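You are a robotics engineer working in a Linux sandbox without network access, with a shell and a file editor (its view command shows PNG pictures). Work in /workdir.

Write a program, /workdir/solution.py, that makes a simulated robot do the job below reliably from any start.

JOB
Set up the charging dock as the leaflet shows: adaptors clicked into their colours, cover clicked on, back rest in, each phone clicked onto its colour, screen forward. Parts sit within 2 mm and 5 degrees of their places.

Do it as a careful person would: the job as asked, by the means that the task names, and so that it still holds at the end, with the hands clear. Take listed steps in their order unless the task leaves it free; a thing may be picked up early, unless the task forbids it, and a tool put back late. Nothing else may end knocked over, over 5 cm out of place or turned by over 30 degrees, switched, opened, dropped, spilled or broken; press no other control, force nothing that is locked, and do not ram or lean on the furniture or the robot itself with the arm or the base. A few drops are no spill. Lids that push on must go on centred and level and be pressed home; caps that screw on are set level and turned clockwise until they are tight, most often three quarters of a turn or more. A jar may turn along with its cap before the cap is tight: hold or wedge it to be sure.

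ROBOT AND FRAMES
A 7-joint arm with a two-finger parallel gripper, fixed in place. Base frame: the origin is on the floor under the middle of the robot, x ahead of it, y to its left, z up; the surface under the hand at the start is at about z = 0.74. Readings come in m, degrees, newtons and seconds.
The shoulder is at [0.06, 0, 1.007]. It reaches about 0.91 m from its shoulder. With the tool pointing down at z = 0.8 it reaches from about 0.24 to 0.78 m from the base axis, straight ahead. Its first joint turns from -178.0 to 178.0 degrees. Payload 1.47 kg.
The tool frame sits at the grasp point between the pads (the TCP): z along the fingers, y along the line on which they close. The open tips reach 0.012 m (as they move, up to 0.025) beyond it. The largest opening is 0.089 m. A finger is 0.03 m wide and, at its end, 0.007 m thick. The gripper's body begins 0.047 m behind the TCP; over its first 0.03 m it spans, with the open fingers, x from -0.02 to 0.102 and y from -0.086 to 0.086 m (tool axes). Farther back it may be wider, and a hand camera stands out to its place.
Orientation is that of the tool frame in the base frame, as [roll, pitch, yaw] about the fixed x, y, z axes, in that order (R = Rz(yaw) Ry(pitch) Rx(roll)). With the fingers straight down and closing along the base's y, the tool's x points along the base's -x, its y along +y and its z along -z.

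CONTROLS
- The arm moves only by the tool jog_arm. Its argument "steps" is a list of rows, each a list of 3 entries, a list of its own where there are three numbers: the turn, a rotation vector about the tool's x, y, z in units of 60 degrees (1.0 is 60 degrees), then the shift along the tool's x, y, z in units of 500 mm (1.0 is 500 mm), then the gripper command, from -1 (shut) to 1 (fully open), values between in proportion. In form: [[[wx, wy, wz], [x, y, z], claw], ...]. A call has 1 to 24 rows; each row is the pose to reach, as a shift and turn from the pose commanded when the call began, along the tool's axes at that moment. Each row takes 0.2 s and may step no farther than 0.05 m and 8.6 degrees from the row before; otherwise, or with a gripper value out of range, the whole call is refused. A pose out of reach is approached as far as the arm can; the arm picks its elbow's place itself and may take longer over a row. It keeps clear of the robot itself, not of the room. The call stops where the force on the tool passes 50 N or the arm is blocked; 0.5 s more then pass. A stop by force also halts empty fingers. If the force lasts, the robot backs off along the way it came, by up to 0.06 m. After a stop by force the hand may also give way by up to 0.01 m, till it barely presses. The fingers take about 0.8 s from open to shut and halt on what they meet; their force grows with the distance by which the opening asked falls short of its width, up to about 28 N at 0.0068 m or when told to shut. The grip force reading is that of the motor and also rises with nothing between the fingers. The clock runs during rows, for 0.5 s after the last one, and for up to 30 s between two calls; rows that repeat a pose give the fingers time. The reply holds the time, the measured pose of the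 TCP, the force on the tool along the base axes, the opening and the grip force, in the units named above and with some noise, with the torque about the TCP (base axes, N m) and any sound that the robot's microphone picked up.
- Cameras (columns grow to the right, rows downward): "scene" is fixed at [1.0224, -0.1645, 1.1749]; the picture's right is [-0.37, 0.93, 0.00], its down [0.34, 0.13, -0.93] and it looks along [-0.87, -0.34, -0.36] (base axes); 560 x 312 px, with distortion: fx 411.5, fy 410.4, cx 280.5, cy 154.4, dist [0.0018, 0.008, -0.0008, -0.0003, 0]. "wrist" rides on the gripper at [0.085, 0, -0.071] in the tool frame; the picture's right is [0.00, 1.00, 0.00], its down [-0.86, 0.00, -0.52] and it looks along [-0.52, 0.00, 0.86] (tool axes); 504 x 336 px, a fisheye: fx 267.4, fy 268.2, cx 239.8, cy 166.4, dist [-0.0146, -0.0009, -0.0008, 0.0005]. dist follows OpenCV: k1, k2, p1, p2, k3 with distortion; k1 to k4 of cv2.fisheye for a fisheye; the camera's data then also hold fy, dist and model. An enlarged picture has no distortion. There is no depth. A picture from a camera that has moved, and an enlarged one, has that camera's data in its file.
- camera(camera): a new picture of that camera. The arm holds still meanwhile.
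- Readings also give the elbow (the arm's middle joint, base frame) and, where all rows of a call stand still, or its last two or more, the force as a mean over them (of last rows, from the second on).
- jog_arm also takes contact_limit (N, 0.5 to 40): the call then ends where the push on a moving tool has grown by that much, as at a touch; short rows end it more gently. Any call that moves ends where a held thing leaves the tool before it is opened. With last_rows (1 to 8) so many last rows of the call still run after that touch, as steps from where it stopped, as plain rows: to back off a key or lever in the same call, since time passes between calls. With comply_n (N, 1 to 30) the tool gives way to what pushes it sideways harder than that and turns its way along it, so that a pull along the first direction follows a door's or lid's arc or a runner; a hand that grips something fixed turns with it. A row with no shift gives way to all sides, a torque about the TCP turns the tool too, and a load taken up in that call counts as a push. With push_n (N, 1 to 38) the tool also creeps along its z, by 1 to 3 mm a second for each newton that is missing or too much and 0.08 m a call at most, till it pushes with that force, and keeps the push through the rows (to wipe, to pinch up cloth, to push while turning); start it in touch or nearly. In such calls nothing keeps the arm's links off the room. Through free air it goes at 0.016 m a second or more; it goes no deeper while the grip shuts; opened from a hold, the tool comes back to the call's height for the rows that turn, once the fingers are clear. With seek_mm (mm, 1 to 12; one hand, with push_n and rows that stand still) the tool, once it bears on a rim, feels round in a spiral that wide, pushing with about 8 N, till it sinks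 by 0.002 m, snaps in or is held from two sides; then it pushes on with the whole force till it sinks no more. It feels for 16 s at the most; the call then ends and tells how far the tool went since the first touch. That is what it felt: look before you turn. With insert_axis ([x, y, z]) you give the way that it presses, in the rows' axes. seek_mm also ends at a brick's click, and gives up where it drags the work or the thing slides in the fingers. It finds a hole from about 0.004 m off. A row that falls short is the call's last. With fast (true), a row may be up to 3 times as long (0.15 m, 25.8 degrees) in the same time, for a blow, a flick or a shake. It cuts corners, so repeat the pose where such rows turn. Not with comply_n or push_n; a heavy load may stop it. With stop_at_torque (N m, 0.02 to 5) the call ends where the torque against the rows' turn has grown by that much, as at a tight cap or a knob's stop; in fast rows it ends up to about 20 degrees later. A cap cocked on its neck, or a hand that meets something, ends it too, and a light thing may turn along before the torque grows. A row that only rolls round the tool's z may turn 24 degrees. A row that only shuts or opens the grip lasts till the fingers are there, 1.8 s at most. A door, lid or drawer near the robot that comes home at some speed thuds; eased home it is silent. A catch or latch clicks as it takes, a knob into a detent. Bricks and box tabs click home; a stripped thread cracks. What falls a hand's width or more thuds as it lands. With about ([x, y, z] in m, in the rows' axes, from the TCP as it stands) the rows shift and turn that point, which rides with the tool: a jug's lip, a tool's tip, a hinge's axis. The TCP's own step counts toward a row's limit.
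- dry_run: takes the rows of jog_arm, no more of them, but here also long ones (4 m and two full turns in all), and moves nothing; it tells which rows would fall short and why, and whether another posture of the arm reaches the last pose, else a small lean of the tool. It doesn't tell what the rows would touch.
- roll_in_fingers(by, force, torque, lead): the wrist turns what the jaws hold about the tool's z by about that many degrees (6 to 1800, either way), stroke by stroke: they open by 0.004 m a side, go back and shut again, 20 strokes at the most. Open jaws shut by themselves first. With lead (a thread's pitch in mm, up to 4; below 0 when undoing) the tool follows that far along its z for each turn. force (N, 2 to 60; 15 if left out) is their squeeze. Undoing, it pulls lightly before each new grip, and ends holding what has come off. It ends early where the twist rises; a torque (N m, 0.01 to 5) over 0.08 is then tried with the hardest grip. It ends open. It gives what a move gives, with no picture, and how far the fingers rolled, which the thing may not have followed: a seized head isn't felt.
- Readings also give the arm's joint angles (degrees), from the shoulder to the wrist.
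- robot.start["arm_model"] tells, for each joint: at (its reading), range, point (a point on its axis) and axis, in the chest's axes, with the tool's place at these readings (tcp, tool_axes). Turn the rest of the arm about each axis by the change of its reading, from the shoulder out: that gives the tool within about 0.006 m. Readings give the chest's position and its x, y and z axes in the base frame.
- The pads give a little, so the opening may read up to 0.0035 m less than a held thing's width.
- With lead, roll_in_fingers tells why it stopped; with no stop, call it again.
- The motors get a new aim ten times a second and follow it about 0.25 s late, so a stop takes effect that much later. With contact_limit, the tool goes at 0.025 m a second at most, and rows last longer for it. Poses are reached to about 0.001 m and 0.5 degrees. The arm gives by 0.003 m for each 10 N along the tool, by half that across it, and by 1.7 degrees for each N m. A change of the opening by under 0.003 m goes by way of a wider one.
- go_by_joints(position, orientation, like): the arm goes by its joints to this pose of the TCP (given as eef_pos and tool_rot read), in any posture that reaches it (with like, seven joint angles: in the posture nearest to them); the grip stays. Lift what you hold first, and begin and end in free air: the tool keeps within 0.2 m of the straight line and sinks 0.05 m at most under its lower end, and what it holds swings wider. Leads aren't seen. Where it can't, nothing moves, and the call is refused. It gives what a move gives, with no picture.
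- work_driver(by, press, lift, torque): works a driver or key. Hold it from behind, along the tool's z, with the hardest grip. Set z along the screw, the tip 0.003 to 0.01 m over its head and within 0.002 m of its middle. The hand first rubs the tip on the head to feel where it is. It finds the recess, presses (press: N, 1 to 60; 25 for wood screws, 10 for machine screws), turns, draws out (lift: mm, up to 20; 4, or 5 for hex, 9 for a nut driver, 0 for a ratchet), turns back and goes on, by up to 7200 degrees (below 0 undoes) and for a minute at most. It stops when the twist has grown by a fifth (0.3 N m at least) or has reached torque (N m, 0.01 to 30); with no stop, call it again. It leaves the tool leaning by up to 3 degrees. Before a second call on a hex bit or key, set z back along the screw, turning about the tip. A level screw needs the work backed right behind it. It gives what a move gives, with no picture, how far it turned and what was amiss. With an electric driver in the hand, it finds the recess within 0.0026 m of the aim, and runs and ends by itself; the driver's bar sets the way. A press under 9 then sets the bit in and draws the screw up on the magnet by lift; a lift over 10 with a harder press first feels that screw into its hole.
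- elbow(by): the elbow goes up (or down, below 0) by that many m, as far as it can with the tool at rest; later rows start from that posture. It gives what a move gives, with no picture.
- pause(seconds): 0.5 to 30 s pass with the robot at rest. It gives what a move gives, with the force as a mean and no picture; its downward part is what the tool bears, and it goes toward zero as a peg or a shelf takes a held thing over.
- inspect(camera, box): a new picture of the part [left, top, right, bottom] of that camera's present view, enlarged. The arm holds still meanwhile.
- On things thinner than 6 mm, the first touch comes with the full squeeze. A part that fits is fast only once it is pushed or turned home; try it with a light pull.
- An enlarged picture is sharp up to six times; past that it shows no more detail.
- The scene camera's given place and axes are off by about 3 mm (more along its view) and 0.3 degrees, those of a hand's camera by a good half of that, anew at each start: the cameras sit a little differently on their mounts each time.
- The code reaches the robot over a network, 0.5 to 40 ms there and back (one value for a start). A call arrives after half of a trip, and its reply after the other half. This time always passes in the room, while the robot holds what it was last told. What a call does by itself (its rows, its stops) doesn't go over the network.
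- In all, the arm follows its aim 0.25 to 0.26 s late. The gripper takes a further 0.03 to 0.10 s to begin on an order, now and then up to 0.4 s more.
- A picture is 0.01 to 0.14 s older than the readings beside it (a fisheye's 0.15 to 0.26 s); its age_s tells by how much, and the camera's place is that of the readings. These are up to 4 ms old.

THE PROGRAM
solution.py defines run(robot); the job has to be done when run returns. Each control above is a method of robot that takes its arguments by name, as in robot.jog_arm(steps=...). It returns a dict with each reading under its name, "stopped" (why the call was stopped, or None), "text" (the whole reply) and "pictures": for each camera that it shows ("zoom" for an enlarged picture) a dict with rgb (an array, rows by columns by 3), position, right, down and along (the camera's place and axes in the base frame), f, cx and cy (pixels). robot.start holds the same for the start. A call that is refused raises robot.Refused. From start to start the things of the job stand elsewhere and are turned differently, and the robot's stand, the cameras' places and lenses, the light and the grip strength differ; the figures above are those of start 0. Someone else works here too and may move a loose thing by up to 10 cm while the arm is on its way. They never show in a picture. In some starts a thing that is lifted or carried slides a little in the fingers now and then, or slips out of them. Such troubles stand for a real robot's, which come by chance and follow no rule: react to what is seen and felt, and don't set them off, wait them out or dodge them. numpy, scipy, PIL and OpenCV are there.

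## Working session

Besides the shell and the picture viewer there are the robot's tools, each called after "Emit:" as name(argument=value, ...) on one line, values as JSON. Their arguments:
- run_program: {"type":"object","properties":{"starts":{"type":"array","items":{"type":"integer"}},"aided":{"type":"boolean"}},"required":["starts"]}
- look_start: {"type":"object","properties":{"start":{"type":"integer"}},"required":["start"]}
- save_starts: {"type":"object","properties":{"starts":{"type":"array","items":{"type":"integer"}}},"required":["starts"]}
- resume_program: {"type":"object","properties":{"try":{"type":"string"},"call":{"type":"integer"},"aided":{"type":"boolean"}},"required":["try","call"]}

Start 0 reads:
t: 0.0
eef_pos: [0.2669, -0.2809, 1.0093]
tool_rot: [180.0, 0.0, 180.0]
wrist_force: [-0.4, 0.3, -0.6]
wrist_torque: [-0.01, -0.01, -0.01]
grip_width: 0.0886
finger_force: 0.0
joint angles: [-54.3, -25.0, 0.6, 134.1, 0.3, 70.9, 126.1]
elbow: [0.0148, 0.0639, 1.2972]
chest position: [0.0003, 0.0001, 1.007]
chest axes: [[1.0, 0.0, 0.0], [0.0, 1.0, 0.0], [0.0, 0.0, 1.0]]
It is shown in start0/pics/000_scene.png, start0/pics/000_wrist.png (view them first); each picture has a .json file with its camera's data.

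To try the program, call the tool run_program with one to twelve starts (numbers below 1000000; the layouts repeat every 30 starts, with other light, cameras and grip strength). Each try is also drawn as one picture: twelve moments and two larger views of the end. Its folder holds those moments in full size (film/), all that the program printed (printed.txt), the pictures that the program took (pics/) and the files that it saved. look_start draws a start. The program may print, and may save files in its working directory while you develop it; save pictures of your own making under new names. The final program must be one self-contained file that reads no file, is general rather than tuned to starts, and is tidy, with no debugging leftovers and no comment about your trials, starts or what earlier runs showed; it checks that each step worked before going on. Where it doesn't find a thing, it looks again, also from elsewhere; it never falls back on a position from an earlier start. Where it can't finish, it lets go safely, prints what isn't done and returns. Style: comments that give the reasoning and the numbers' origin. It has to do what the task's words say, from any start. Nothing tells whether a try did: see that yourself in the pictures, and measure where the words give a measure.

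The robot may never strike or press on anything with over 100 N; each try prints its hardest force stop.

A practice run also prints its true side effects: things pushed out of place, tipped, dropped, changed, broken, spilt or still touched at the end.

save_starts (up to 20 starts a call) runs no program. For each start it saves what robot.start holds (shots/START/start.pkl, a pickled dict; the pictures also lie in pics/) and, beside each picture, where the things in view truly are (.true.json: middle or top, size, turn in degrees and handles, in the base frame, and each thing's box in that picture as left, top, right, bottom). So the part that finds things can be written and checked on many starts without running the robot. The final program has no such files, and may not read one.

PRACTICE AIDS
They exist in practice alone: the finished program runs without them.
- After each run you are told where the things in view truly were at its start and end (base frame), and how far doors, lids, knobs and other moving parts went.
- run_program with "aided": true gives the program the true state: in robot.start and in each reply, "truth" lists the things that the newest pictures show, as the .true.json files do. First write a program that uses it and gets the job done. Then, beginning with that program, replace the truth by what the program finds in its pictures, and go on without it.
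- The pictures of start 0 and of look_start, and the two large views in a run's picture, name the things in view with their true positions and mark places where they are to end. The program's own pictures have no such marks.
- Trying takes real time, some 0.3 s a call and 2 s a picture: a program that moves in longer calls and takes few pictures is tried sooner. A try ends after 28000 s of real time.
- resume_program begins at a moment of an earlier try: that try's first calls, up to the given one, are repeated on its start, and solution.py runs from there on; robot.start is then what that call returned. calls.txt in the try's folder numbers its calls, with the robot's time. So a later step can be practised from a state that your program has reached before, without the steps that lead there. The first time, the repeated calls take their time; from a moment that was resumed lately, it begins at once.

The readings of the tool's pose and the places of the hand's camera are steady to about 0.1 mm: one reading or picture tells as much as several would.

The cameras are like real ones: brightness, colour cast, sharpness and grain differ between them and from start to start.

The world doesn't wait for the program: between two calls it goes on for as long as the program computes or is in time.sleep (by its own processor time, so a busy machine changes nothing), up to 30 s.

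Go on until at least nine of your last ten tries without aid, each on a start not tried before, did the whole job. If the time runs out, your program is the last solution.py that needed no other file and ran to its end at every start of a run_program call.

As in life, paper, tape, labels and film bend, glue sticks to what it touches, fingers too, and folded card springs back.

```bash
cd /workdir; ls -laR . | head -50; cat start0/pics/*.json; nproc; free -g; python3 -c "import cv2, scipy, numpy; print(cv2.__version__, scipy.__version__, numpy.__version__)"; pip list 2>/dev/null
```

```text
.:
total 16
drwxr-xr-x  4 agent agent 4096 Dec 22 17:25 .
drwxr-xr-x 22 root  root  4096 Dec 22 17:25 ..
drwxr-xr-x  2 agent agent 4096 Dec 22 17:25 pics
drwxr-xr-x  3 agent agent 4096 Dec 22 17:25 start0

./pics:
total 8
drwxr-xr-x 2 agent agent 4096 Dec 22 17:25 .
drwxr-xr-x 4 agent agent 4096 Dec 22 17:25 ..

./start0:
total 12
drwxr-xr-x 3 agent agent 4096 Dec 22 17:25 .
drwxr-xr-x 4 agent agent 4096 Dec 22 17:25 ..
drwxr-xr-x 2 agent agent 4096 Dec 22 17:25 pics

./start0/pics:
total 512
drwxr-xr-x 2 agent agent   4096 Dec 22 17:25 .
drwxr-xr-x 3 agent agent   4096 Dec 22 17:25 ..
-rw-r--r-- 1 agent agent    277 Jan  1  1970 000_scene.json
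-rw-r--r-- 1 agent agent 267958 Jan  1  1970 000_scene.png
-rw-r--r-- 1 agent agent    274 Jan  1  1970 000_wrist.json
-rw-r--r-- 1 agent agent 236771 Jan  1  1970 000_wrist.png
{"position": [1.0224, -0.1645, 1.1749], "right": [-0.3657, 0.9307, 0.0], "down": [0.3378, 0.1327, -0.9318], "along": [-0.8673, -0.3408, -0.3629], "f": 411.5, "cx": 280.5, "cy": 154.4, "fy": 410.4, "dist": [0.0018, 0.008, -0.0008, -0.0003, 0], "model": "radial", "age_s": 0.027}{"position": [0.1825, -0.2811, 1.0798], "right": [0.0006, 1.0, 0.0007], "down": [0.8558, -0.0008, 0.5173], "along": [0.5173, 0.0002, -0.8558], "f": 267.4, "cx": 239.8, "cy": 166.4, "fy": 268.2, "dist": [-0.0146, -0.0009, -0.0008, 0.0005], "model": "fisheye", "age_s": 0.206}2
               total        used        free      shared  buff/cache   available
Mem:               3           0           3           0           0           3
Swap:              0           0           0
4.12.0 1.16.1 2.3.5
```

View /workdir/start0/pics/000_scene.png

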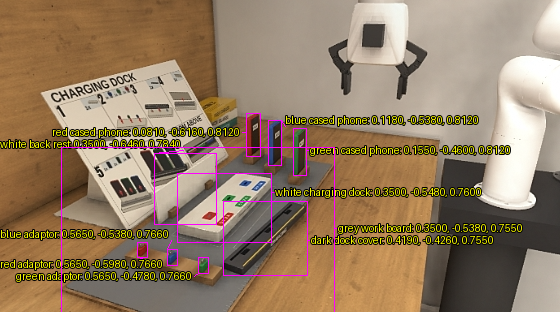

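View /workdir/start0/pics/000_wrist.png

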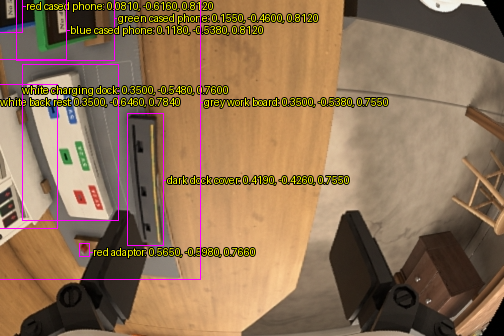

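Emit:
save_starts(starts=[0,1,2,3,4,5,6,7,8,9,10,11,12,13,14,15,16,17,18,19])

```text
shots/0: start.pkl, pics/000_scene.true.json, pics/000_wrist.true.json
shots/1: start.pkl, pics/000_scene.true.json, pics/000_wrist.true.json
shots/2: start.pkl, pics/000_scene.true.json, pics/000_wrist.true.json
shots/3: start.pkl, pics/000_scene.true.json, pics/000_wrist.true.json
shots/4: start.pkl, pics/000_scene.true.json, pics/000_wrist.true.json
shots/5: start.pkl, pics/000_scene.true.json, pics/000_wrist.true.json
shots/6: start.pkl, pics/000_scene.true.json, pics/000_wrist.true.json
shots/7: start.pkl, pics/000_scene.true.json, pics/000_wrist.true.json
shots/8: start.pkl, pics/000_scene.true.json, pics/000_wrist.true.json
shots/9: start.pkl, pics/000_scene.true.json, pics/000_wrist.true.json
shots/10: start.pkl, pics/000_scene.true.json, pics/000_wrist.true.json
shots/11: start.pkl, pics/000_scene.true.json, pics/000_wrist.true.json
shots/12: start.pkl, pics/000_scene.true.json, pics/000_wrist.true.json
shots/13: start.pkl, pics/000_scene.true.json, pics/000_wrist.true.json
shots/14: start.pkl, pics/000_scene.true.json, pics/000_wrist.true.json
shots/15: start.pkl, pics/000_scene.true.json, pics/000_wrist.true.json
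shots/16: start.pkl, pics/000_scene.true.json, pics/000_wrist.true.json
shots/17: start.pkl, pics/000_scene.true.json, pics/000_wrist.true.json
shots/18: start.pkl, pics/000_scene.true.json, pics/000_wrist.true.json
shots/19: start.pkl, pics/000_scene.true.json, pics/000_wrist.true.json
```

Emit:
look_start(start=1)

```text
t: 0.0
eef_pos: [0.4674, -0.2373, 1.0017]
tool_rot: [-180.0, 0.0, -180.0]
wrist_force: [0.8, -1.0, -0.1]
wrist_torque: [0.04, -0.01, -0.04]
grip_width: 0.0884
finger_force: 0.0
joint angles: [-27.7, -0.8, -2.5, 112.1, 0.0, 68.7, 149.8]
elbow: [0.1019, -0.0263, 1.2995]
chest position: [-0.0002, 0.0, 1.0069]
chest axes: [[1.0, 0.0, 0.0], [0.0, 1.0, 0.0], [0.0, 0.0, 1.0]]
pictures: runs/002_start1/pics/000_scene.png, runs/002_start1/pics/000_wrist.png
```

```bash
cd /workdir; ls shots/0 shots/0/pics; cat shots/0/pics/000_scene.true.json; echo; python3 -c "
import pickle
d=pickle.load(open('shots/0/start.pkl','rb'))
for k,v in d.items():
    if k!='pictures': print(k,repr(v))
for k,v in d['pictures'].items():
    print(k,{a:(b if a!='rgb' else b.shape) for a,b in v.items()})
"
```

```text
shots/0:
pics
start.pkl

shots/0/pics:
000_scene.json
000_scene.png
000_scene.true.json
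000_wrist.json
000_wrist.png
000_wrist.true.json
{"time_s": 0.0, "things": [{"name": "white back rest", "centre": [0.35, -0.646, 0.784], "size": [0.22, 0.004, 0.072], "yaw": 180.0, "tilt": 0, "foot_top_z": [0.748, 0.82], "box": [154, 153, 216, 224]}, {"name": "red adaptor", "centre": [0.565, -0.598, 0.766], "size": [0.018, 0.008, 0.032], "yaw": -180.0, "tilt": 0, "foot_top_z": [0.75, 0.782], "box": [137, 242, 147, 257]}, {"name": "green adaptor", "centre": [0.565, -0.478, 0.766], "size": [0.018, 0.008, 0.032], "yaw": 180.0, "tilt": 0, "foot_top_z": [0.75, 0.782], "box": [198, 257, 208, 273]}, {"name": "blue adaptor", "centre": [0.565, -0.538, 0.766], "size": [0.018, 0.008, 0.032], "yaw": -180.0, "tilt": 0, "foot_top_z": [0.75, 0.782], "box": [167, 249, 177, 265]}, {"name": "dark dock cover", "centre": [0.419, -0.426, 0.755], "size": [0.24, 0.04, 0.014], "yaw": 173.0, "tilt": 0, "foot_top_z": [0.748, 0.762], "box": [223, 201, 307, 275]}, {"name": "red cased phone", "centre": [0.081, -0.616, 0.812], "size": [0.059, 0.011, 0.122], "yaw": -180.0, "tilt": 0, "foot_top_z": [0.751, 0.873], "box": [246, 113, 260, 156]}, {"name": "green cased phone", "centre": [0.155, -0.46, 0.812], "size": [0.059, 0.011, 0.122], "yaw": -180.0, "tilt": 0, "foot_top_z": [0.751, 0.873], "box": [293, 128, 306, 175]}, {"name": "blue cased phone", "centre": [0.118, -0.538, 0.812], "size": [0.059, 0.011, 0.122], "yaw": -180.0, "tilt": 0, "foot_top_z": [0.751, 0.873], "box": [268, 120, 281, 165]}, {"name": "white charging dock", "centre": [0.35, -0.548, 0.76], "size": [0.25, 0.09, 0.024], "yaw": 180.0, "tilt": 0, "foot_top_z": [0.748, 0.772], "box": [177, 173, 271, 242]}, {"name": "grey work board", "centre": [0.35, -0.538, 0.755], "size": [0.64, 0.27, 0.03], "yaw": 180.0, "tilt": 0, "foot_top_z": [0.74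, 0.77], "box": [61, 147, 334, 313]}]}
stopped None
text 't: 0.0\neef_pos: [0.2669, -0.2809, 1.0093]\ntool_rot: [180.0, 0.0, 180.0]\nwrist_force: [-0.4, 0.3, -0.6]\nwrist_torque: [-0.01, -0.01, -0.01]\ngrip_width: 0.0886\nfinger_force: 0.0\njoint angles: [-54.3, -25.0, 0.6, 134.1, 0.3, 70.9, 126.1]\nelbow: [0.0148, 0.0639, 1.2972]\nchest position: [0.0003, 0.0001, 1.007]\nchest axes: [[1.0, 0.0, 0.0], [0.0, 1.0, 0.0], [0.0, 0.0, 1.0]]'
t 0.0
eef_pos [0.2669, -0.2809, 1.0093]
tool_rot [180.0, 0.0, 180.0]
wrist_force [-0.4, 0.3, -0.6]
wrist_torque [-0.01, -0.01, -0.01]
grip_width 0.0886
finger_force 0.0
joint angles [-54.3, -25.0, 0.6, 134.1, 0.3, 70.9, 126.1]
elbow [0.0148, 0.0639, 1.2972]
chest position [0.0003, 0.0001, 1.007]
chest axes [[1.0, 0.0, 0.0], [0.0, 1.0, 0.0], [0.0, 0.0, 1.0]]
arm_model {'at': [-54.29, -24.99, 0.56, 134.06, 0.25, 70.93, 126.14], 'range': [[-175.0, 175.0], [-116.0, 118.0], [-175.0, 175.0], [-3.0, 181.0], [-175.0, 175.0], [-95.0, 178.0], [-175.0, 175.0]], 'point': [[0.06, 0.0, 0.0], [0.06, 0.0, 0.0], [-0.0122, 0.1005, 0.2656], [0.016, 0.0622, 0.2878], [0.222, -0.2195, 0.2491], [0.222, -0.2195, 0.2491], [0.2669, -0.2809, 0.1521]], 'axis': [[0.0, 0.0, 1.0], [0.812, 0.5836, 0.0], [-0.2465, 0.343, 0.9064], [0.8068, 0.5908, -0.0042], [0.5573, -0.7633, -0.3268], [0.8076, 0.5897, 0.0], [0.0, 0.0001, -1.0]], 'slides': [False, False, False, False, False, False, False], 'tcp': [0.2669, -0.2809, 0.0023], 'tool_axes': [[-1.0, 0.0001, 0.0], [0.0001, 1.0, 0.0001], [0.0, 0.0001, -1.0]]}
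scene {'position': array([ 1.0224, -0.1645,  1.1749]), 'right': array([-0.3657,  0.9307,  0.    ]), 'down': array([ 0.3378,  0.1327, -0.9318]), 'along': array([-0.8673, -0.3408, -0.3629]), 'f': 411.5, 'cx': 280.5, 'cy': 154.4, 'fy': 410.4, 'dist': array([ 0.0018,  0.008 , -0.0008, -0.0003,  0.    ]), 'model': 'radial', 'age_s': 0.027, 'rgb': (312, 560, 3)}
wrist {'position': array([ 0.1825, -0.2811,  1.0798]), 'right': array([6.e-04, 1.e+00, 7.e-04]), 'down': array([ 8.558e-01, -8.000e-04,  5.173e-01]), 'along': array([ 5.173e-01,  2.000e-04, -8.558e-01]), 'f': 267.4, 'cx': 239.8, 'cy': 166.4, 'fy': 268.2, 'dist': array([-0.0146, -0.0009, -0.0008,  0.0005]), 'model': 'fisheye', 'age_s': 0.206, 'rgb': (336, 504, 3)}
```

View /workdir/runs/002_start1/pics/000_scene.png

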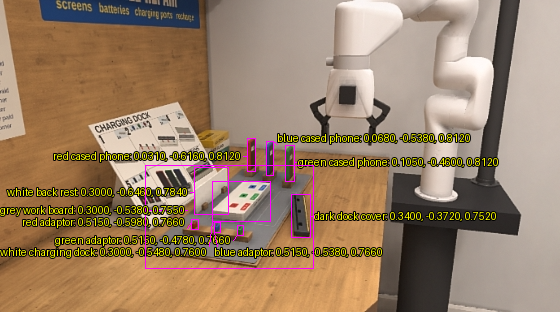

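View /workdir/runs/002_start1/pics/000_wrist.png

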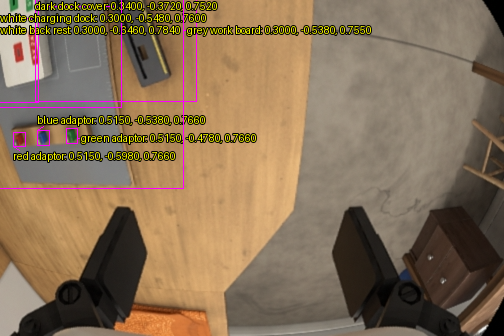

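Emit:
save_starts(starts=[20,21,22,23,24,25,26,27,28,29])

```text
shots/20: start.pkl, pics/000_scene.true.json, pics/000_wrist.true.json
shots/21: start.pkl, pics/000_scene.true.json, pics/000_wrist.true.json
shots/22: start.pkl, pics/000_scene.true.json, pics/000_wrist.true.json
shots/23: start.pkl, pics/000_scene.true.json, pics/000_wrist.true.json
shots/24: start.pkl, pics/000_scene.true.json, pics/000_wrist.true.json
shots/25: start.pkl, pics/000_scene.true.json, pics/000_wrist.true.json
shots/26: start.pkl, pics/000_scene.true.json, pics/000_wrist.true.json
shots/27: start.pkl, pics/000_scene.true.json, pics/000_wrist.true.json
shots/28: start.pkl, pics/000_scene.true.json, pics/000_wrist.true.json
shots/29: start.pkl, pics/000_scene.true.json, pics/000_wrist.true.json
```

```bash
cd /workdir; mkdir -p dev; cat > dev/survey.py <<'E'
import pickle, json, numpy as np, cv2
for s in range(30):
    try: d=pickle.load(open(f'shots/{s}/start.pkl','rb'))
    except: continue
    th={}
    for c in ('scene','wrist'):
        for t in json.load(open(f'shots/{s}/pics/000_{c}.true.json'))['things']: th[t['name']]=t
    print('==',s,d['eef_pos'],d['tool_rot'],d['chest position'],d['pictures']['scene']['position'],d['pictures']['scene']['rgb'].shape,d['pictures']['scene']['f'],d['pictures']['wrist']['rgb'].shape,d['pictures']['wrist']['f'],d['pictures']['wrist']['model'])
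    for n in sorted(th):
        t=th[n]; print('   ',n,t['centre'],t['size'],t['yaw'],t['tilt'], {k:v for k,v in t.items() if k not in('name','centre','size','yaw','tilt','foot_top_z','box')} or '')
E
python3 dev/survey.py | head -150
```

```text
== 0 [0.2669, -0.2809, 1.0093] [180.0, 0.0, 180.0] [0.0003, 0.0001, 1.007] [ 1.0224 -0.1645  1.1749] (312, 560, 3) 411.5 (336, 504, 3) 267.4 fisheye
    blue adaptor [0.565, -0.538, 0.766] [0.018, 0.008, 0.032] -180.0 0 
    blue cased phone [0.118, -0.538, 0.812] [0.059, 0.011, 0.122] -180.0 0 
    dark dock cover [0.419, -0.426, 0.755] [0.24, 0.04, 0.014] 173.0 0 
    green adaptor [0.565, -0.478, 0.766] [0.018, 0.008, 0.032] 180.0 0 
    green cased phone [0.155, -0.46, 0.812] [0.059, 0.011, 0.122] -180.0 0 
    grey work board [0.35, -0.538, 0.755] [0.64, 0.27, 0.03] 180.0 0 
    red adaptor [0.565, -0.598, 0.766] [0.018, 0.008, 0.032] -180.0 0 
    red cased phone [0.081, -0.616, 0.812] [0.059, 0.011, 0.122] -180.0 0 
    white back rest [0.35, -0.646, 0.784] [0.22, 0.004, 0.072] 180.0 0 
    white charging dock [0.35, -0.548, 0.76] [0.25, 0.09, 0.024] 180.0 0 
== 1 [0.4674, -0.2373, 1.0017] [-180.0, 0.0, -180.0] [-0.0002, 0.0, 1.0069] [ 1.3835 -0.1449  1.2143] (312, 560, 3) 420.8 (336, 504, 3) 267.4 fisheye
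    blue adaptor [0.515, -0.538, 0.766] [0.018, 0.008, 0.032] -180.0 0 
    blue cased phone [0.068, -0.538, 0.812] [0.059, 0.011, 0.122] -180.0 0 
    dark dock cover [0.34, -0.372, 0.752] [0.24, 0.04, 0.014] -165.0 6 
    green adaptor [0.515, -0.478, 0.766] [0.018, 0.008, 0.032] 180.0 0 
    green cased phone [0.105, -0.46, 0.812] [0.059, 0.011, 0.122] -180.0 0 
    grey work board [0.3, -0.538, 0.755] [0.64, 0.27, 0.03] -180.0 0 
    red adaptor [0.515, -0.598, 0.766] [0.018, 0.008, 0.032] -180.0 0 
    red cased phone [0.031, -0.616, 0.812] [0.059, 0.011, 0.122] -180.0 0 
    white back rest [0.3, -0.646, 0.784] [0.22, 0.004, 0.072] -180.0 0 
    white charging dock [0.3, -0.548, 0.76] [0.25, 0.09, 0.024] -180.0 0 
== 2 [0.4178, -0.2449, 1.0668] [-180.0, 0.0, -179.9] [-0.0, 0.0, 1.0069] [8.5710e-01 5.0000e-04 1.1109e+00] (312, 560, 3) 420.8 (336, 504, 3) 267.4 fisheye
    blue adaptor [0.415, -0.538, 0.766] [0.018, 0.008, 0.032] 180.0 0 
    blue cased phone [-0.032, -0.538, 0.812] [0.059, 0.011, 0.122] 180.0 0 
    dark dock cover [0.188, -0.376, 0.752] [0.24, 0.04, 0.014] -11.0 7 
    green adaptor [0.415, -0.478, 0.766] [0.018, 0.008, 0.032] 180.0 0 
    green cased phone [0.005, -0.46, 0.812] [0.059, 0.011, 0.122] 180.0 0 
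    red adaptor [0.415, -0.598, 0.766] [0.018, 0.008, 0.032] 180.0 0 
    red cased phone [-0.069, -0.616, 0.812] [0.059, 0.011, 0.122] 180.0 0 
    white back rest [0.2, -0.646, 0.784] [0.22, 0.004, 0.072] 180.0 0 
== 3 [0.2528, 0.4203, 1.075] [-180.0, 0.0, -180.0] [-0.0002, 0.0, 1.007] [0.0444 0.8175 1.1748] (312, 560, 3) 420.8 (336, 504, 3) 267.4 fisheye
    blue adaptor [0.588, 0.365, 0.766] [0.018, 0.008, 0.032] -90.0 0 
    blue cased phone [0.588, -0.082, 0.812] [0.059, 0.011, 0.122] -90.0 0 
    dark dock cover [0.415, 0.087, 0.753] [0.24, 0.04, 0.014] 149.0 3 
    green adaptor [0.528, 0.365, 0.766] [0.018, 0.008, 0.032] -90.0 0 
    green cased phone [0.51, -0.045, 0.812] [0.059, 0.011, 0.122] -90.0 0 
    red adaptor [0.648, 0.365, 0.766] [0.018, 0.008, 0.032] -90.0 0 
    red cased phone [0.666, -0.119, 0.812] [0.059, 0.011, 0.122] -90.0 0 
    white back rest [0.696, 0.15, 0.784] [0.22, 0.004, 0.072] -90.0 0 
== 4 [0.3361, 0.2764, 0.9972] [-180.0, 0.0, -179.9] [0.0001, 0.0002, 1.0069] [0.3156 1.0275 1.1196] (312, 560, 3) 420.8 (336, 504, 3) 267.4 fisheye
    blue adaptor [0.588, 0.465, 0.766] [0.018, 0.008, 0.032] -90.0 0 
    blue cased phone [0.588, 0.018, 0.812] [0.059, 0.011, 0.122] -90.0 0 
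    dark dock cover [0.403, 0.283, 0.752] [0.24, 0.04, 0.014] 136.0 3 
    green adaptor [0.528, 0.465, 0.766] [0.018, 0.008, 0.032] -90.0 0 
    green cased phone [0.51, 0.055, 0.812] [0.059, 0.011, 0.122] -90.0 0 
    grey work board [0.588, 0.25, 0.755] [0.64, 0.27, 0.03] -90.0 0 
    red adaptor [0.648, 0.465, 0.766] [0.018, 0.008, 0.032] -90.0 0 
    red cased phone [0.666, -0.019, 0.812] [0.059, 0.011, 0.122] -90.0 0 
    white back rest [0.696, 0.25, 0.784] [0.22, 0.004, 0.072] -90.0 0 
    white charging dock [0.598, 0.25, 0.76] [0.25, 0.09, 0.024] -90.0 0 
== 5 [0.4597, -0.2722, 1.0185] [-180.0, 0.1, -179.9] [0.0001, -0.0, 1.0069] [0.1844 0.7953 1.1339] (312, 560, 3) 375.1 (336, 504, 3) 267.4 fisheye
    blue adaptor [0.588, 0.265, 0.766] [0.018, 0.008, 0.032] -90.0 0 
    blue cased phone [0.588, -0.182, 0.812] [0.059, 0.011, 0.122] -90.0 0 
    dark dock cover [0.588, 0.348, 0.755] [0.24, 0.04, 0.014] -167.0 0 
    green adaptor [0.528, 0.265, 0.766] [0.018, 0.008, 0.032] -90.0 0 
    green cased phone [0.51, -0.145, 0.812] [0.059, 0.011, 0.122] -90.0 0 
    grey work board [0.588, 0.05, 0.755] [0.64, 0.27, 0.03] -90.0 0 
    red adaptor [0.648, 0.265, 0.766] [0.018, 0.008, 0.032] -90.0 0 
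    red cased phone [0.666, -0.219, 0.812] [0.059, 0.011, 0.122] -90.0 0 
    white back rest [0.696, 0.05, 0.784] [0.22, 0.004, 0.072] -90.0 0 
    white charging dock [0.598, 0.05, 0.76] [0.25, 0.09, 0.024] -90.0 0 
== 6 [0.4836, 0.0249, 1.0118] [-179.9, 0.0, 180.0] [-0.0, 0.0, 1.0071] [0.3568 0.8912 1.1434] (312, 560, 3) 420.8 (336, 504, 3) 267.4 fisheye
    blue adaptor [0.638, 0.365, 0.766] [0.018, 0.008, 0.032] -90.0 0 
    blue cased phone [0.638, -0.082, 0.812] [0.059, 0.011, 0.122] -90.0 0 
    dark dock cover [0.462, 0.109, 0.752] [0.24, 0.04, 0.014] -124.0 4 
    green adaptor [0.578, 0.365, 0.766] [0.018, 0.008, 0.032] -90.0 0 
    green cased phone [0.56, -0.045, 0.812] [0.059, 0.011, 0.122] -90.0 0 
    grey work board [0.638, 0.15, 0.755] [0.64, 0.27, 0.03] -90.0 0 
    red adaptor [0.698, 0.365, 0.766] [0.018, 0.008, 0.032] -90.0 0 
    red cased phone [0.716, -0.119, 0.812] [0.059, 0.011, 0.122] -90.0 0 
    white back rest [0.746, 0.15, 0.784] [0.22, 0.004, 0.072] -90.0 0 
    white charging dock [0.648, 0.15, 0.76] [0.25, 0.09, 0.024] -90.0 0 
== 7 [0.4119, -0.3397, 1.0588] [-180.0, 0.0, 180.0] [0.0001, 0.0, 1.0068] [0.794  0.126  1.2068] (312, 560, 3) 420.8 (336, 504, 3) 267.4 fisheye
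    blue adaptor [0.465, -0.538, 0.766] [0.018, 0.008, 0.032] 180.0 0 
    blue cased phone [0.018, -0.538, 0.812] [0.059, 0.011, 0.122] 180.0 0 
    dark dock cover [0.176, -0.346, 0.752] [0.24, 0.04, 0.014] 109.0 3 
    green adaptor [0.465, -0.478, 0.766] [0.018, 0.008, 0.032] 180.0 0 
    green cased phone [0.055, -0.46, 0.812] [0.059, 0.011, 0.122] 180.0 0 
    grey work board [0.25, -0.538, 0.755] [0.64, 0.27, 0.03] 180.0 0 
    red adaptor [0.465, -0.598, 0.766] [0.018, 0.008, 0.032] 180.0 0 
    red cased phone [-0.019, -0.616, 0.812] [0.059, 0.011, 0.122] 180.0 0 
    white back rest [0.25, -0.646, 0.784] [0.22, 0.004, 0.072] 180.0 0 
    white charging dock [0.25, -0.548, 0.76] [0.25, 0.09, 0.024] 180.0 0 
== 8 [0.403, -0.3503, 1.0331] [180.0, 0.0, -180.0] [0.0001, 0.0001, 1.0069] [ 0.8676 -0.1501  1.1516] (312, 560, 3) 419.3 (336, 504, 3) 267.4 fisheye
    blue adaptor [0.415, -0.538, 0.766] [0.018, 0.008, 0.032] -180.0 0 
    blue cased phone [-0.032, -0.538, 0.812] [0.059, 0.011, 0.122] -180.0 0 
    dark dock cover [0.002, -0.407, 0.755] [0.24, 0.04, 0.014] -3.0 0 
    green adaptor [0.415, -0.478, 0.766] [0.018, 0.008, 0.032] 180.0 0 
    green cased phone [0.005, -0.46, 0.812] [0.059, 0.011, 0.122] -180.0 0 
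    grey work board [0.2, -0.538, 0.755] [0.64, 0.27, 0.03] 180.0 0 
    red adaptor [0.415, -0.598, 0.766] [0.018, 0.008, 0.032] -180.0 0 
    red cased phone [-0.069, -0.616, 0.812] [0.059, 0.011, 0.122] -180.0 0 
    white back rest [0.2, -0.646, 0.784] [0.22, 0.004, 0.072] 180.0 0 
    white charging dock [0.2, -0.548, 0.76] [0.25, 0.09, 0.024] 180.0 0 
== 9 [0.2649, 0.3822, 1.0999] [180.0, 0.0, -180.0] [0.0002, -0.0002, 1.0071] [0.132  1.0053 1.0925] (312, 560, 3) 420.8 (336, 504, 3) 267.4 fisheye
    blue adaptor [0.588, 0.465, 0.766] [0.018, 0.008, 0.032] -90.0 0 
    blue cased phone [0.588, 0.018, 0.812] [0.059, 0.011, 0.122] -90.0 0 
    dark dock cover [0.414, 0.253, 0.753] [0.24, 0.04, 0.014] -172.0 3 
    green adaptor [0.528, 0.465, 0.766] [0.018, 0.008, 0.032] -90.0 0 
    green cased phone [0.51, 0.055, 0.812] [0.059, 0.011, 0.122] -90.0 0 
    red adaptor [0.648, 0.465, 0.766] [0.018, 0.008, 0.032] -90.0 0 
    red cased phone [0.666, -0.019, 0.812] [0.059, 0.011, 0.122] -90.0 0 
    white back rest [0.696, 0.25, 0.784] [0.22, 0.004, 0.072] -90.0 0 
== 10 [0.161, -0.3629, 1.0724] [-180.0, 0.0, -180.0] [-0.0, 0.0001, 1.007] [ 0.9549 -0.1283  1.2421] (312, 560, 3) 420.8 (336, 504, 3) 267.4 fisheye
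    blue adaptor [0.515, -0.538, 0.766] [0.018, 0.008, 0.032] -180.0 0 
    blue cased phone [0.068, -0.538, 0.812] [0.059, 0.011, 0.122] -180.0 0 
    dark dock cover [0.257, -0.397, 0.754] [0.24, 0.04, 0.014] -143.0 5 
    green adaptor [0.515, -0.478, 0.766] [0.018, 0.008, 0.032] 180.0 0 
    green cased phone [0.105, -0.46, 0.812] [0.059, 0.011, 0.122] -180.0 0 
    grey work board [0.3, -0.538, 0.755] [0.64, 0.27, 0.03] -180.0 0 
    red adaptor [0.515, -0.598, 0.766] [0.018, 0.008, 0.032] -180.0 0 
    red cased phone [0.031, -0.616, 0.812] [0.059, 0.011, 0.122] -180.0 0 
    white back rest [0.3, -0.646, 0.784] [0.22, 0.004, 0.072] -180.0 0 
    white charging dock [0.3, -0.548, 0.76] [0.25, 0.09, 0.024] -180.0 0 
== 11 [0.3547, 0.1296, 1.0446] [-180.0, 0.0, -180.0] [-0.0001, 0.0002, 1.007] [0.0097 0.958  1.1995] (312, 560, 3) 412.3 (336, 504, 3) 267.4 fisheye
    blue adaptor [0.588, 0.515, 0.766] [0.018, 0.008, 0.032] -90.0 0 
    blue cased phone [0.588, 0.068, 0.812] [0.059, 0.011, 0.122] -90.0 0 
    dark dock cover [0.365, 0.375, 0.747] [0.24, 0.04, 0.014] -105.0 0 
    green adaptor [0.528, 0.515, 0.766] [0.018, 0.008, 0.032] -90.0 0 
    green cased phone [0.51, 0.105, 0.812] [0.059, 0.011, 0.122] -90.0 0 
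    grey work board [0.588, 0.3, 0.755] [0.64, 0.27, 0.03] -90.0 0 
    red adaptor [0.648, 0.515, 0.766] [0.018, 0.008, 0.032] -90.0 0 
    red cased phone [0.666, 0.031, 0.812] [0.059, 0.011, 0.122] -90.0 0 
    white back rest [0.696, 0.3, 0.784] [0.22, 0.004, 0.072] -90.0 0 
    white charging dock [0.598, 0.3, 0.76] [0.25, 0.09, 0.024] -90.0 0 
== 12 [0.242, 0.3351, 1.0584] [180.0, 0.0, -180.0] [-0.0001, 0.0002, 1.0071] [-0.0382  0.7442  1.1275] (312, 560, 3) 420.8 (336, 504, 3) 267.4 fisheye
    blue adaptor [0.638, 0.415, 0.766] [0.018, 0.008, 0.032] -90.0 0 
    blue cased phone [0.638, -0.032, 0.812] [0.059, 0.011, 0.122] -90.0 0 
    dark dock cover [0.474, 0.24, 0.753] [0.24, 0.04, 0.014] 145.0 3 
    green adaptor [0.578, 0.415, 0.766] [0.018, 0.008, 0.032] -90.0 0 
    green cased phone [0.56, 0.005, 0.812] [0.059, 0.011, 0.122] -90.0 0 
    red adaptor [0.698, 0.415, 0.766] [0.018, 0.008, 0.032] -90.0 0 
    red cased phone [0.716, -0.069, 0.812] [0.059, 0.011, 0.122] -90.0 0 
    white back rest [0.746, 0.2, 0.784] [0.22, 0.004, 0.072] -90.0 0 
== 13 [0.3985, -0.1112, 1.0374] [-180.0, 0.0, 180.0] [-0.0001, -0.0002, 1.0068] [0.969  0.0269 1.1593] (312, 560, 3) 420.8 (336, 504, 3) 267.4 fisheye
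    blue adaptor [0.515, -0.538, 0.766] [0.018, 0.008, 0.032] -180.0 0 
    blue cased phone [0.068, -0.538, 0.812] [0.059, 0.011, 0.122] -180.0 0 
    dark dock cover [0.316, -0.406, 0.755] [0.24, 0.04, 0.014] 7.0 0 
    green adaptor [0.515, -0.478, 0.766] [0.018, 0.008, 0.032] 180.0 0 
    green cased phone [0.105, -0.46, 0.812] [0.059, 0.011, 0.122] -180.0 0 
    red adaptor [0.515, -0.598, 0.766] [0.018, 0.008, 0.032] -180.0 0 
    red cased phone [0.031, -0.616, 0.812] [0.059, 0.011, 0.122] -180.0 0 
    white back rest [0.3, -0.646, 0.784] [0.22, 0.004, 0.072] 180.0 0 
== 14 [0.3825, 0.0839, 1.0794] [180.0, 0.0, 180.0] [0.0001, 0.0, 1.0072] [0.2068 0.8543 1.1978] (312, 560, 3) 416.7 (336, 504, 3) 267.4 fisheye
    blue adaptor [0.588, 0.415, 0.766] [0.018, 0.008, 0.032] -90.0 0 
    blue cased phone [0.588, -0.032, 0.812] [0.059, 0.011, 0.122] -90.0 0 
    dark dock cover [0.496, 0.2, 0.755] [0.24, 0.04, 0.014] -90.0 0 
    green adaptor [0.528, 0.415, 0.766] [0.018, 0.008, 0.032] -90.0 0 
    green cased phone [0.51, 0.005, 0.812] [0.059, 0.011, 0.122] -90.0 0 Traceback (most recent call last):
  File "/workdir/dev/survey.py", line 10, in <module>
    t=th[n]; print('   ',n,t['centre'],t['size'],t['yaw'],t['tilt'], {k:v for k,v in t.items() if k not in('name','centre','size','yaw','tilt','foot_top_z','box')} or '')
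             ~~~~~^^^^^^^^^^^^^^^^^^^^^^^^^^^^^^^^^^^^^^^^^^^^^^^^^^^^^^^^^^^^^^^^^^^^^^^^^^^^^^^^^^^^^^^^^^^^^^^^^^^^^^^^^^^^^^^^^^^^^^^^^^^^^^^^^^^^^^^^^^^^^^^^^^^^^^^^
BrokenPipeError: [Errno 32] Broken pipe
```

```bash
cd /workdir; cat > dev/survey2.py <<'E'
import pickle, json, numpy as np, cv2
ims=[]
for s in range(30):
    d=pickle.load(open(f'shots/{s}/start.pkl','rb'))
    th={}
    for c in ('scene','wrist'):
        for t in json.load(open(f'shots/{s}/pics/000_{c}.true.json'))['things']: th[t['name']]=t
    br=th.get('white back rest'); 
    yaw=th['blue cased phone']['yaw'] if 'blue cased phone' in th else br['yaw']
    a=np.radians(yaw); R=np.array([[np.cos(a),-np.sin(a)],[np.sin(a),np.cos(a)]])
    if br: o=np.array(br['centre'][:2])-R@[0,0.098]
    else: o=np.array(th['white charging dock']['centre'][:2])
    out=f"{s} dock {o.round(3)} yaw {yaw} "
    for n in sorted(th):
        t=th[n]; l=R.T@(np.array(t['centre'][:2])-o)
        if 'cover' in n: out+=f" COVER {(l*1000).round()} z{t['centre'][2]} yaw {(t['yaw']-yaw+180)%360-180} tilt {t['tilt']}"
        elif 'adap' in n or 'phone' in n: out+=f" {n[0]}{n.split()[-1][0]}{(l*1000).round().astype(int).tolist()}"
        elif 'board' in n or 'dock' in n or 'rest' in n: pass
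        else: out+=' OTHER '+n
    print(out)
    ims.append(d['pictures']['scene']['rgb'][:,:,::-1])
for k in range(3):
    g=ims[k*12:k*12+12]
    while len(g)<12: g.append(np.zeros_like(ims[0]))
    cv2.imwrite(f'dev/sc{k}.png',np.vstack([np.hstack(g[i*3:i*3+3]) for i in range(4)]))
E
python3 dev/survey2.py
```

```text
0 dock [ 0.35  -0.548] yaw -180.0  ba[-215, -10] bp[232, -10] COVER [ -69. -122.] z0.755 yaw -7.0 tilt 0 ga[-215, -70] gp[195, -88] ra[-215, 50] rp[269, 68]
1 dock [ 0.3   -0.548] yaw -180.0  ba[-215, -10] bp[232, -10] COVER [ -40. -176.] z0.752 yaw 15.0 tilt 6 ga[-215, -70] gp[195, -88] ra[-215, 50] rp[269, 68]
2 dock [ 0.2   -0.548] yaw 180.0  ba[-215, -10] bp[232, -10] COVER [  12. -172.] z0.752 yaw 169.0 tilt 7 ga[-215, -70] gp[195, -88] ra[-215, 50] rp[269, 68]
3 dock [0.598 0.15 ] yaw -90.0  ba[-215, -10] bp[232, -10] COVER [  63. -183.] z0.753 yaw -121.0 tilt 3 ga[-215, -70] gp[195, -88] ra[-215, 50] rp[269, 68]
4 dock [0.598 0.25 ] yaw -90.0  ba[-215, -10] bp[232, -10] COVER [ -33. -195.] z0.752 yaw -134.0 tilt 3 ga[-215, -70] gp[195, -88] ra[-215, 50] rp[269, 68]
5 dock [0.598 0.05 ] yaw -90.0  ba[-215, -10] bp[232, -10] COVER [-298.  -10.] z0.755 yaw -77.0 tilt 0 ga[-215, -70] gp[195, -88] ra[-215, 50] rp[269, 68]
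6 dock [0.648 0.15 ] yaw -90.0  ba[-215, -10] bp[232, -10] COVER [  41. -186.] z0.752 yaw -34.0 tilt 4 ga[-215, -70] gp[195, -88] ra[-215, 50] rp[269, 68]
7 dock [ 0.25  -0.548] yaw 180.0  ba[-215, -10] bp[232, -10] COVER [  74. -202.] z0.752 yaw -71.0 tilt 3 ga[-215, -70] gp[195, -88] ra[-215, 50] rp[269, 68]
8 dock [ 0.2   -0.548] yaw -180.0  ba[-215, -10] bp[232, -10] COVER [ 198. -141.] z0.755 yaw 177.0 tilt 0 ga[-215, -70] gp[195, -88] ra[-215, 50] rp[269, 68]
9 dock [0.598 0.25 ] yaw -90.0  ba[-215, -10] bp[232, -10] COVER [  -3. -184.] z0.753 yaw -82.0 tilt 3 ga[-215, -70] gp[195, -88] ra[-215, 50] rp[269, 68]
10 dock [ 0.3   -0.548] yaw -180.0  ba[-215, -10] bp[232, -10] COVER [  43. -151.] z0.754 yaw 37.0 tilt 5 ga[-215, -70] gp[195, -88] ra[-215, 50] rp[269, 68]
11 dock [0.598 0.3  ] yaw -90.0  ba[-215, -10] bp[232, -10] COVER [ -75. -233.] z0.747 yaw -15.0 tilt 0 ga[-215, -70] gp[195, -88] ra[-215, 50] rp[269, 68]
12 dock [0.648 0.2  ] yaw -90.0  ba[-215, -10] bp[232, -10] COVER [ -40. -174.] z0.753 yaw -125.0 tilt 3 ga[-215, -70] gp[195, -88] ra[-215, 50] rp[269, 68]
13 dock [ 0.3   -0.548] yaw -180.0  ba[-215, -10] bp[232, -10] COVER [ -16. -142.] z0.755 yaw -173.0 tilt 0 ga[-215, -70] gp[195, -88] ra[-215, 50] rp[269, 68]
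14 dock [0.598 0.2  ] yaw -90.0  ba[-215, -10] bp[232, -10] COVER [  -0. -102.] z0.755 yaw 0.0 tilt 0 ga[-215, -70] gp[195, -88] ra[-215, 50] rp[269, 68]
15 dock [ 0.3   -0.548] yaw 180.0  ba[-215, -10] bp[232, -10] COVER [ -11. -216.] z0.751 yaw 149.0 tilt 3 ga[-215, -70] gp[195, -88] ra[-215, 50] rp[269, 68]
16 dock [ 0.25  -0.548] yaw -180.0  ba[-215, -10] bp[232, -10] COVER [  29. -177.] z0.753 yaw -55.0 tilt 3 ga[-215, -70] gp[195, -88] ra[-215, 50] rp[269, 68]
17 dock [0.648 0.2  ] yaw -90.0  ba[-215, -10] bp[232, -10] COVER [ -53. -229.] z0.747 yaw 156.0 tilt 0 ga[-215, -70] gp[195, -88] ra[-215, 50] rp[269, 68]
18 dock [ 0.25  -0.548] yaw -180.0  ba[-215, -10] bp[232, -10] COVER [  51. -233.] z0.747 yaw -157.0 tilt 0 ga[-215, -70] gp[195, -88] ra[-215, 50] rp[269, 68]
19 dock [0.648 0.2  ] yaw -90.0  ba[-215, -10] bp[232, -10] COVER [-108. -191.] z0.753 yaw -70.0 tilt 3 ga[-215, -70] gp[195, -88] ra[-215, 50] rp[269, 68]
20 dock [0.598 0.25 ] yaw -90.0  ba[-215, -10] bp[232, -10] COVER [ -32. -167.] z0.753 yaw 40.0 tilt 4 ga[-215, -70] gp[195, -88] ra[-215, 50] rp[269, 68]
21 dock [0.598 0.25 ] yaw -90.0  ba[-215, -10] bp[232, -10] COVER [  -6. -195.] z0.752 yaw -41.0 tilt 3 ga[-215, -70] gp[195, -88] ra[-215, 50] rp[269, 68]
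22 dock [ 0.25  -0.548] yaw -180.0  ba[-215, -10] bp[232, -10] COVER [ -25. -132.] z0.755 yaw -13.0 tilt 0 ga[-215, -70] gp[195, -88] ra[-215, 50] rp[269, 68]
23 dock [ 0.2   -0.548] yaw 180.0  ba[-215, -10] bp[232, -10] COVER [   2. -184.] z0.753 yaw -110.0 tilt 3 ga[-215, -70] gp[195, -88] ra[-215, 50] rp[269, 68]
24 dock [ 0.3   -0.548] yaw -180.0  ba[-215, -10] bp[232, -10] COVER [ -14. -131.] z0.755 yaw 10.0 tilt 0 ga[-215, -70] gp[195, -88] ra[-215, 50] rp[269, 68]
25 dock [0.598 0.2  ] yaw -90.0  ba[-215, -10] bp[232, -10] COVER [-280.   67.] z0.755 yaw -98.0 tilt 0 ga[-215, -70] gp[195, -88] ra[-215, 50] rp[269, 68]
26 dock [0.598 0.3  ] yaw -90.0  ba[-215, -10] bp[232, -10] COVER [  49. -205.] z0.747 yaw 170.0 tilt 0 ga[-215, -70] gp[195, -88] ra[-215, 50] rp[269, 68]
27 dock [ 0.2   -0.548] yaw -180.0  ba[-215, -10] bp[232, -10] COVER [ -34. -199.] z0.752 yaw 132.0 tilt 3 ga[-215, -70] gp[195, -88] ra[-215, 50] rp[269, 68]
28 dock [ 0.3   -0.548] yaw -180.0  ba[-215, -10] bp[232, -10] COVER [ 122. -160.] z0.753 yaw 164.0 tilt 7 ga[-215, -70] gp[195, -88] ra[-215, 50] rp[269, 68]
29 dock [0.598 0.25 ] yaw -90.0  ba[-215, -10] bp[232, -10] COVER [ -37. -181.] z0.753 yaw 42.0 tilt 4 ga[-215, -70] gp[195, -88] ra[-215, 50] rp[269, 68]
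```

View /workdir/dev/sc0.png

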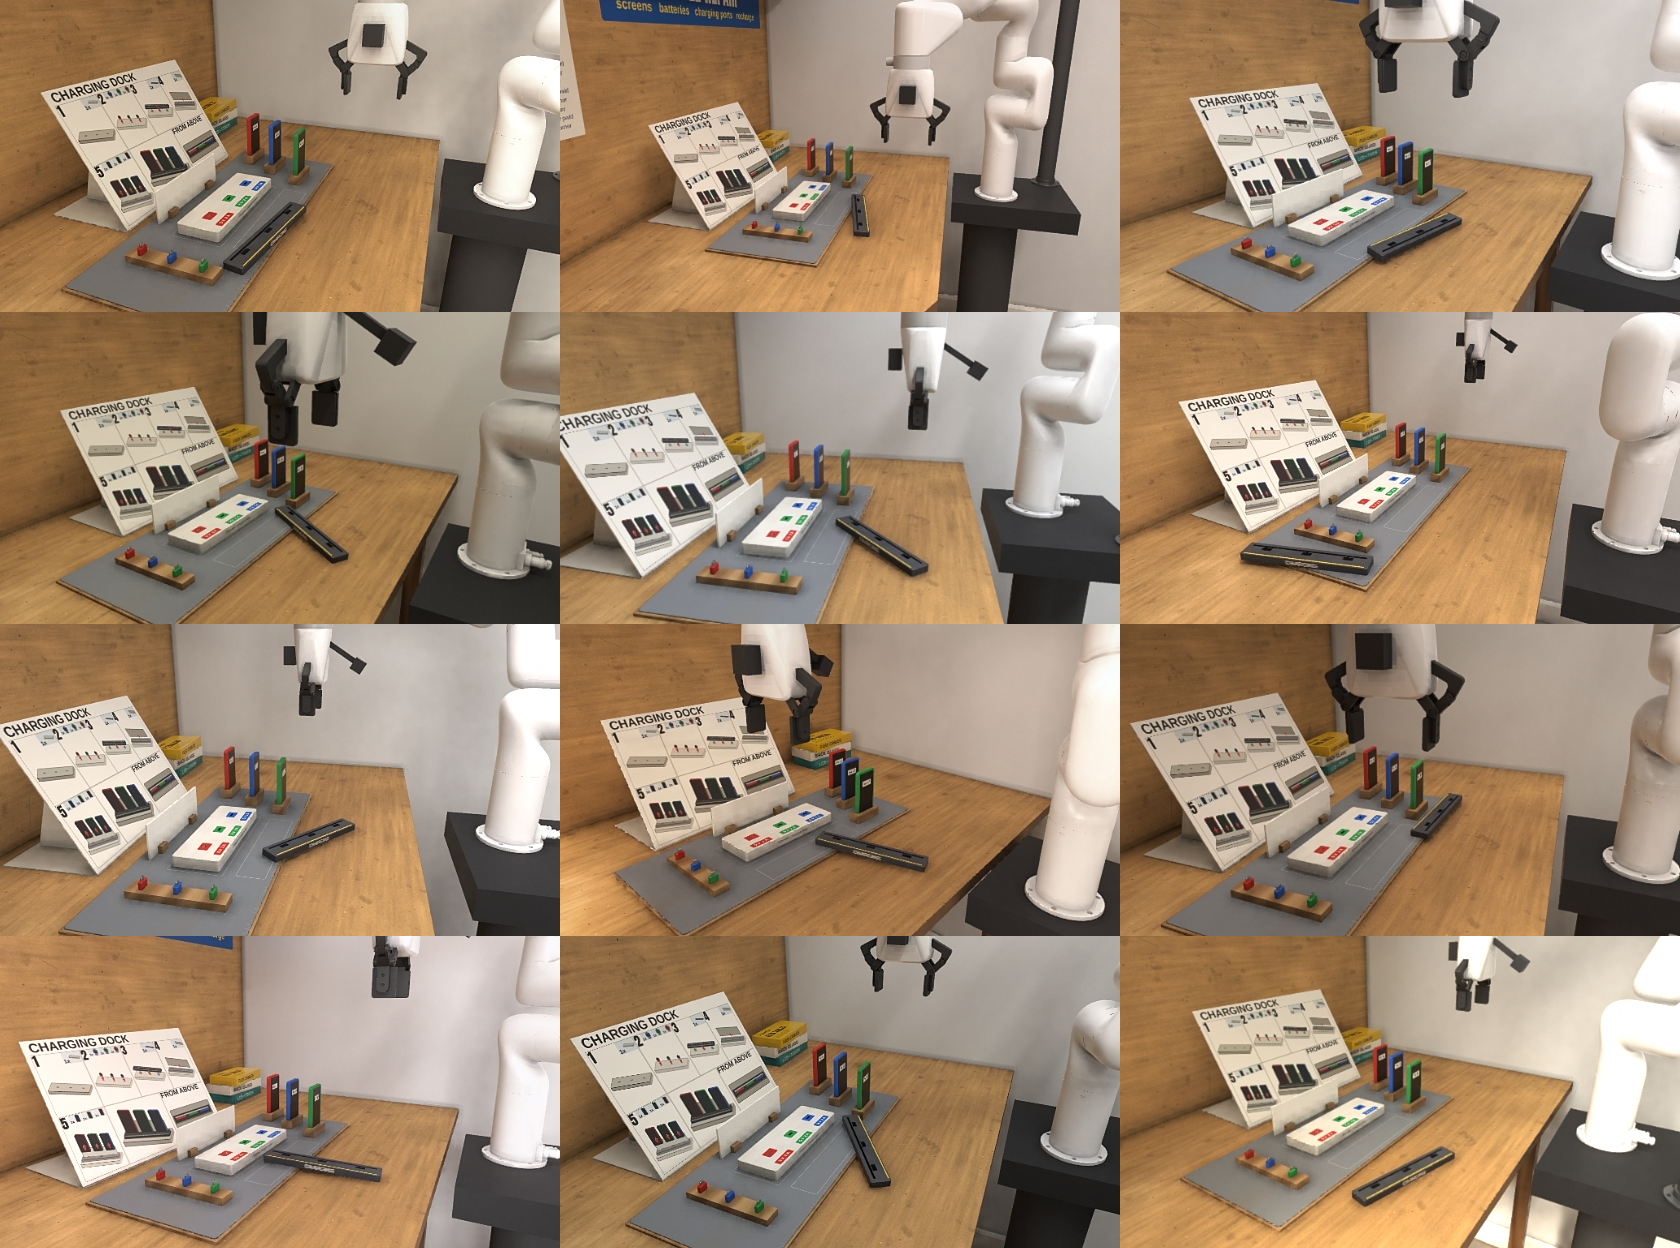

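```bash
cd /workdir; cat > dev/base.py <<'E'
import numpy as np, cv2, pickle
from scipy.spatial.transform import Rotation as Rot
def RPY(r): return Rot.from_euler('xyz', r, degrees=True).as_matrix()
def Rz(a): return Rot.from_euler('z', a, degrees=True).as_matrix()
def Ry(a): return Rot.from_euler('y', a, degrees=True).as_matrix()
def Rx(a): return Rot.from_euler('x', a, degrees=True).as_matrix()
def down(yaw): return Rz(yaw)@np.diag([1.,-1,-1])
class Arm:
    def __init__(s, robot):
        s.r=robot; s.last=robot.start
        s.p=np.array(s.last['eef_pos']); s.R=RPY(s.last['tool_rot']); s.g=1.0
    def move(s,p,R=None,g=None,step=0.045,hold=0,**kw):
        R=s.R if R is None else R; g=s.g if g is None else g
        p=np.array(p,float)
        while True:
            d=s.R.T@(p-s.p); w=Rot.from_matrix(s.R.T@R).as_rotvec(degrees=True)
            n=max(1,int(np.ceil(max(np.linalg.norm(d)/step,np.linalg.norm(w)/8))))
            m=min(n,24-hold)
            rows=[[list(w*k/n/60),list(d*k/n/.5),g] for k in range(1,m+1)]
            rows+=[rows[-1]]*hold
            s.last=s.r.jog_arm(steps=rows,**kw); s.g=g
            s.p=s.p+s.R@d*m/n; s.R=s.R@Rot.from_rotvec(w*m/n,degrees=True).as_matrix()
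            if s.last['stopped']:
                print('STOP',s.last['text']); s.p=np.array(s.last['eef_pos']); s.R=RPY(s.last['tool_rot']); return s.last
            if m==n: return s.last
E
cat dev/base.py > solution.py; cat >> solution.py <<'E'
def run(robot):
    a=Arm(robot)
    D=np.array([0.598,0.2,0.772]); B=Rz(-90)
    pics={}
    def keep(n,r):
        for k,v in r['pictures'].items(): pics[n+'_'+k]=v
    keep('lf',robot.inspect(camera='scene',box=[20,60,260,260]))
    def look(name,target,dist,R,zoom=()):
        al=R@np.array([-0.52,0,0.856]); cam=np.array(target)-al*dist
        p=cam-R@np.array([0.085,0,-0.071])
        r=a.move(p,R); print(name,p,r['text'],list(r['pictures']))
        keep(name,robot.camera(camera='wrist'))
        for i,b in enumerate(zoom): keep(name+str(i),robot.inspect(camera='wrist',box=b))
    a.move([0.45,0.15,1.05])
    look('leaf',D+B@[0,0.2,0.13],0.28,down(180)@Ry(-10),[[80,20,250,170],[230,20,400,170],[80,150,250,300],[230,150,400,300]])
    look('dock',D,0.25,down(180)@Ry(31),[[90,100,390,230]])
    look('dock2',D,0.18,down(180)@Ry(0),[[190,110,290,210]])
    look('cover',D+B@[0,-0.102,0],0.2,down(180)@Ry(0),[[190,110,290,210]])
    look('ad',D+B@[-0.215,-0.01,0],0.16,down(180)@Ry(0),[[190,110,290,210]])
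    a.move(a.p+[0,0,0.15])
    look('ph',D+B@[0.23,-0.01,0.03],0.27,down(180)@Ry(0),[[160,90,320,240]])
    pickle.dump(pics,open('pics.pkl','wb'))
E
```

```text
(no output)
```

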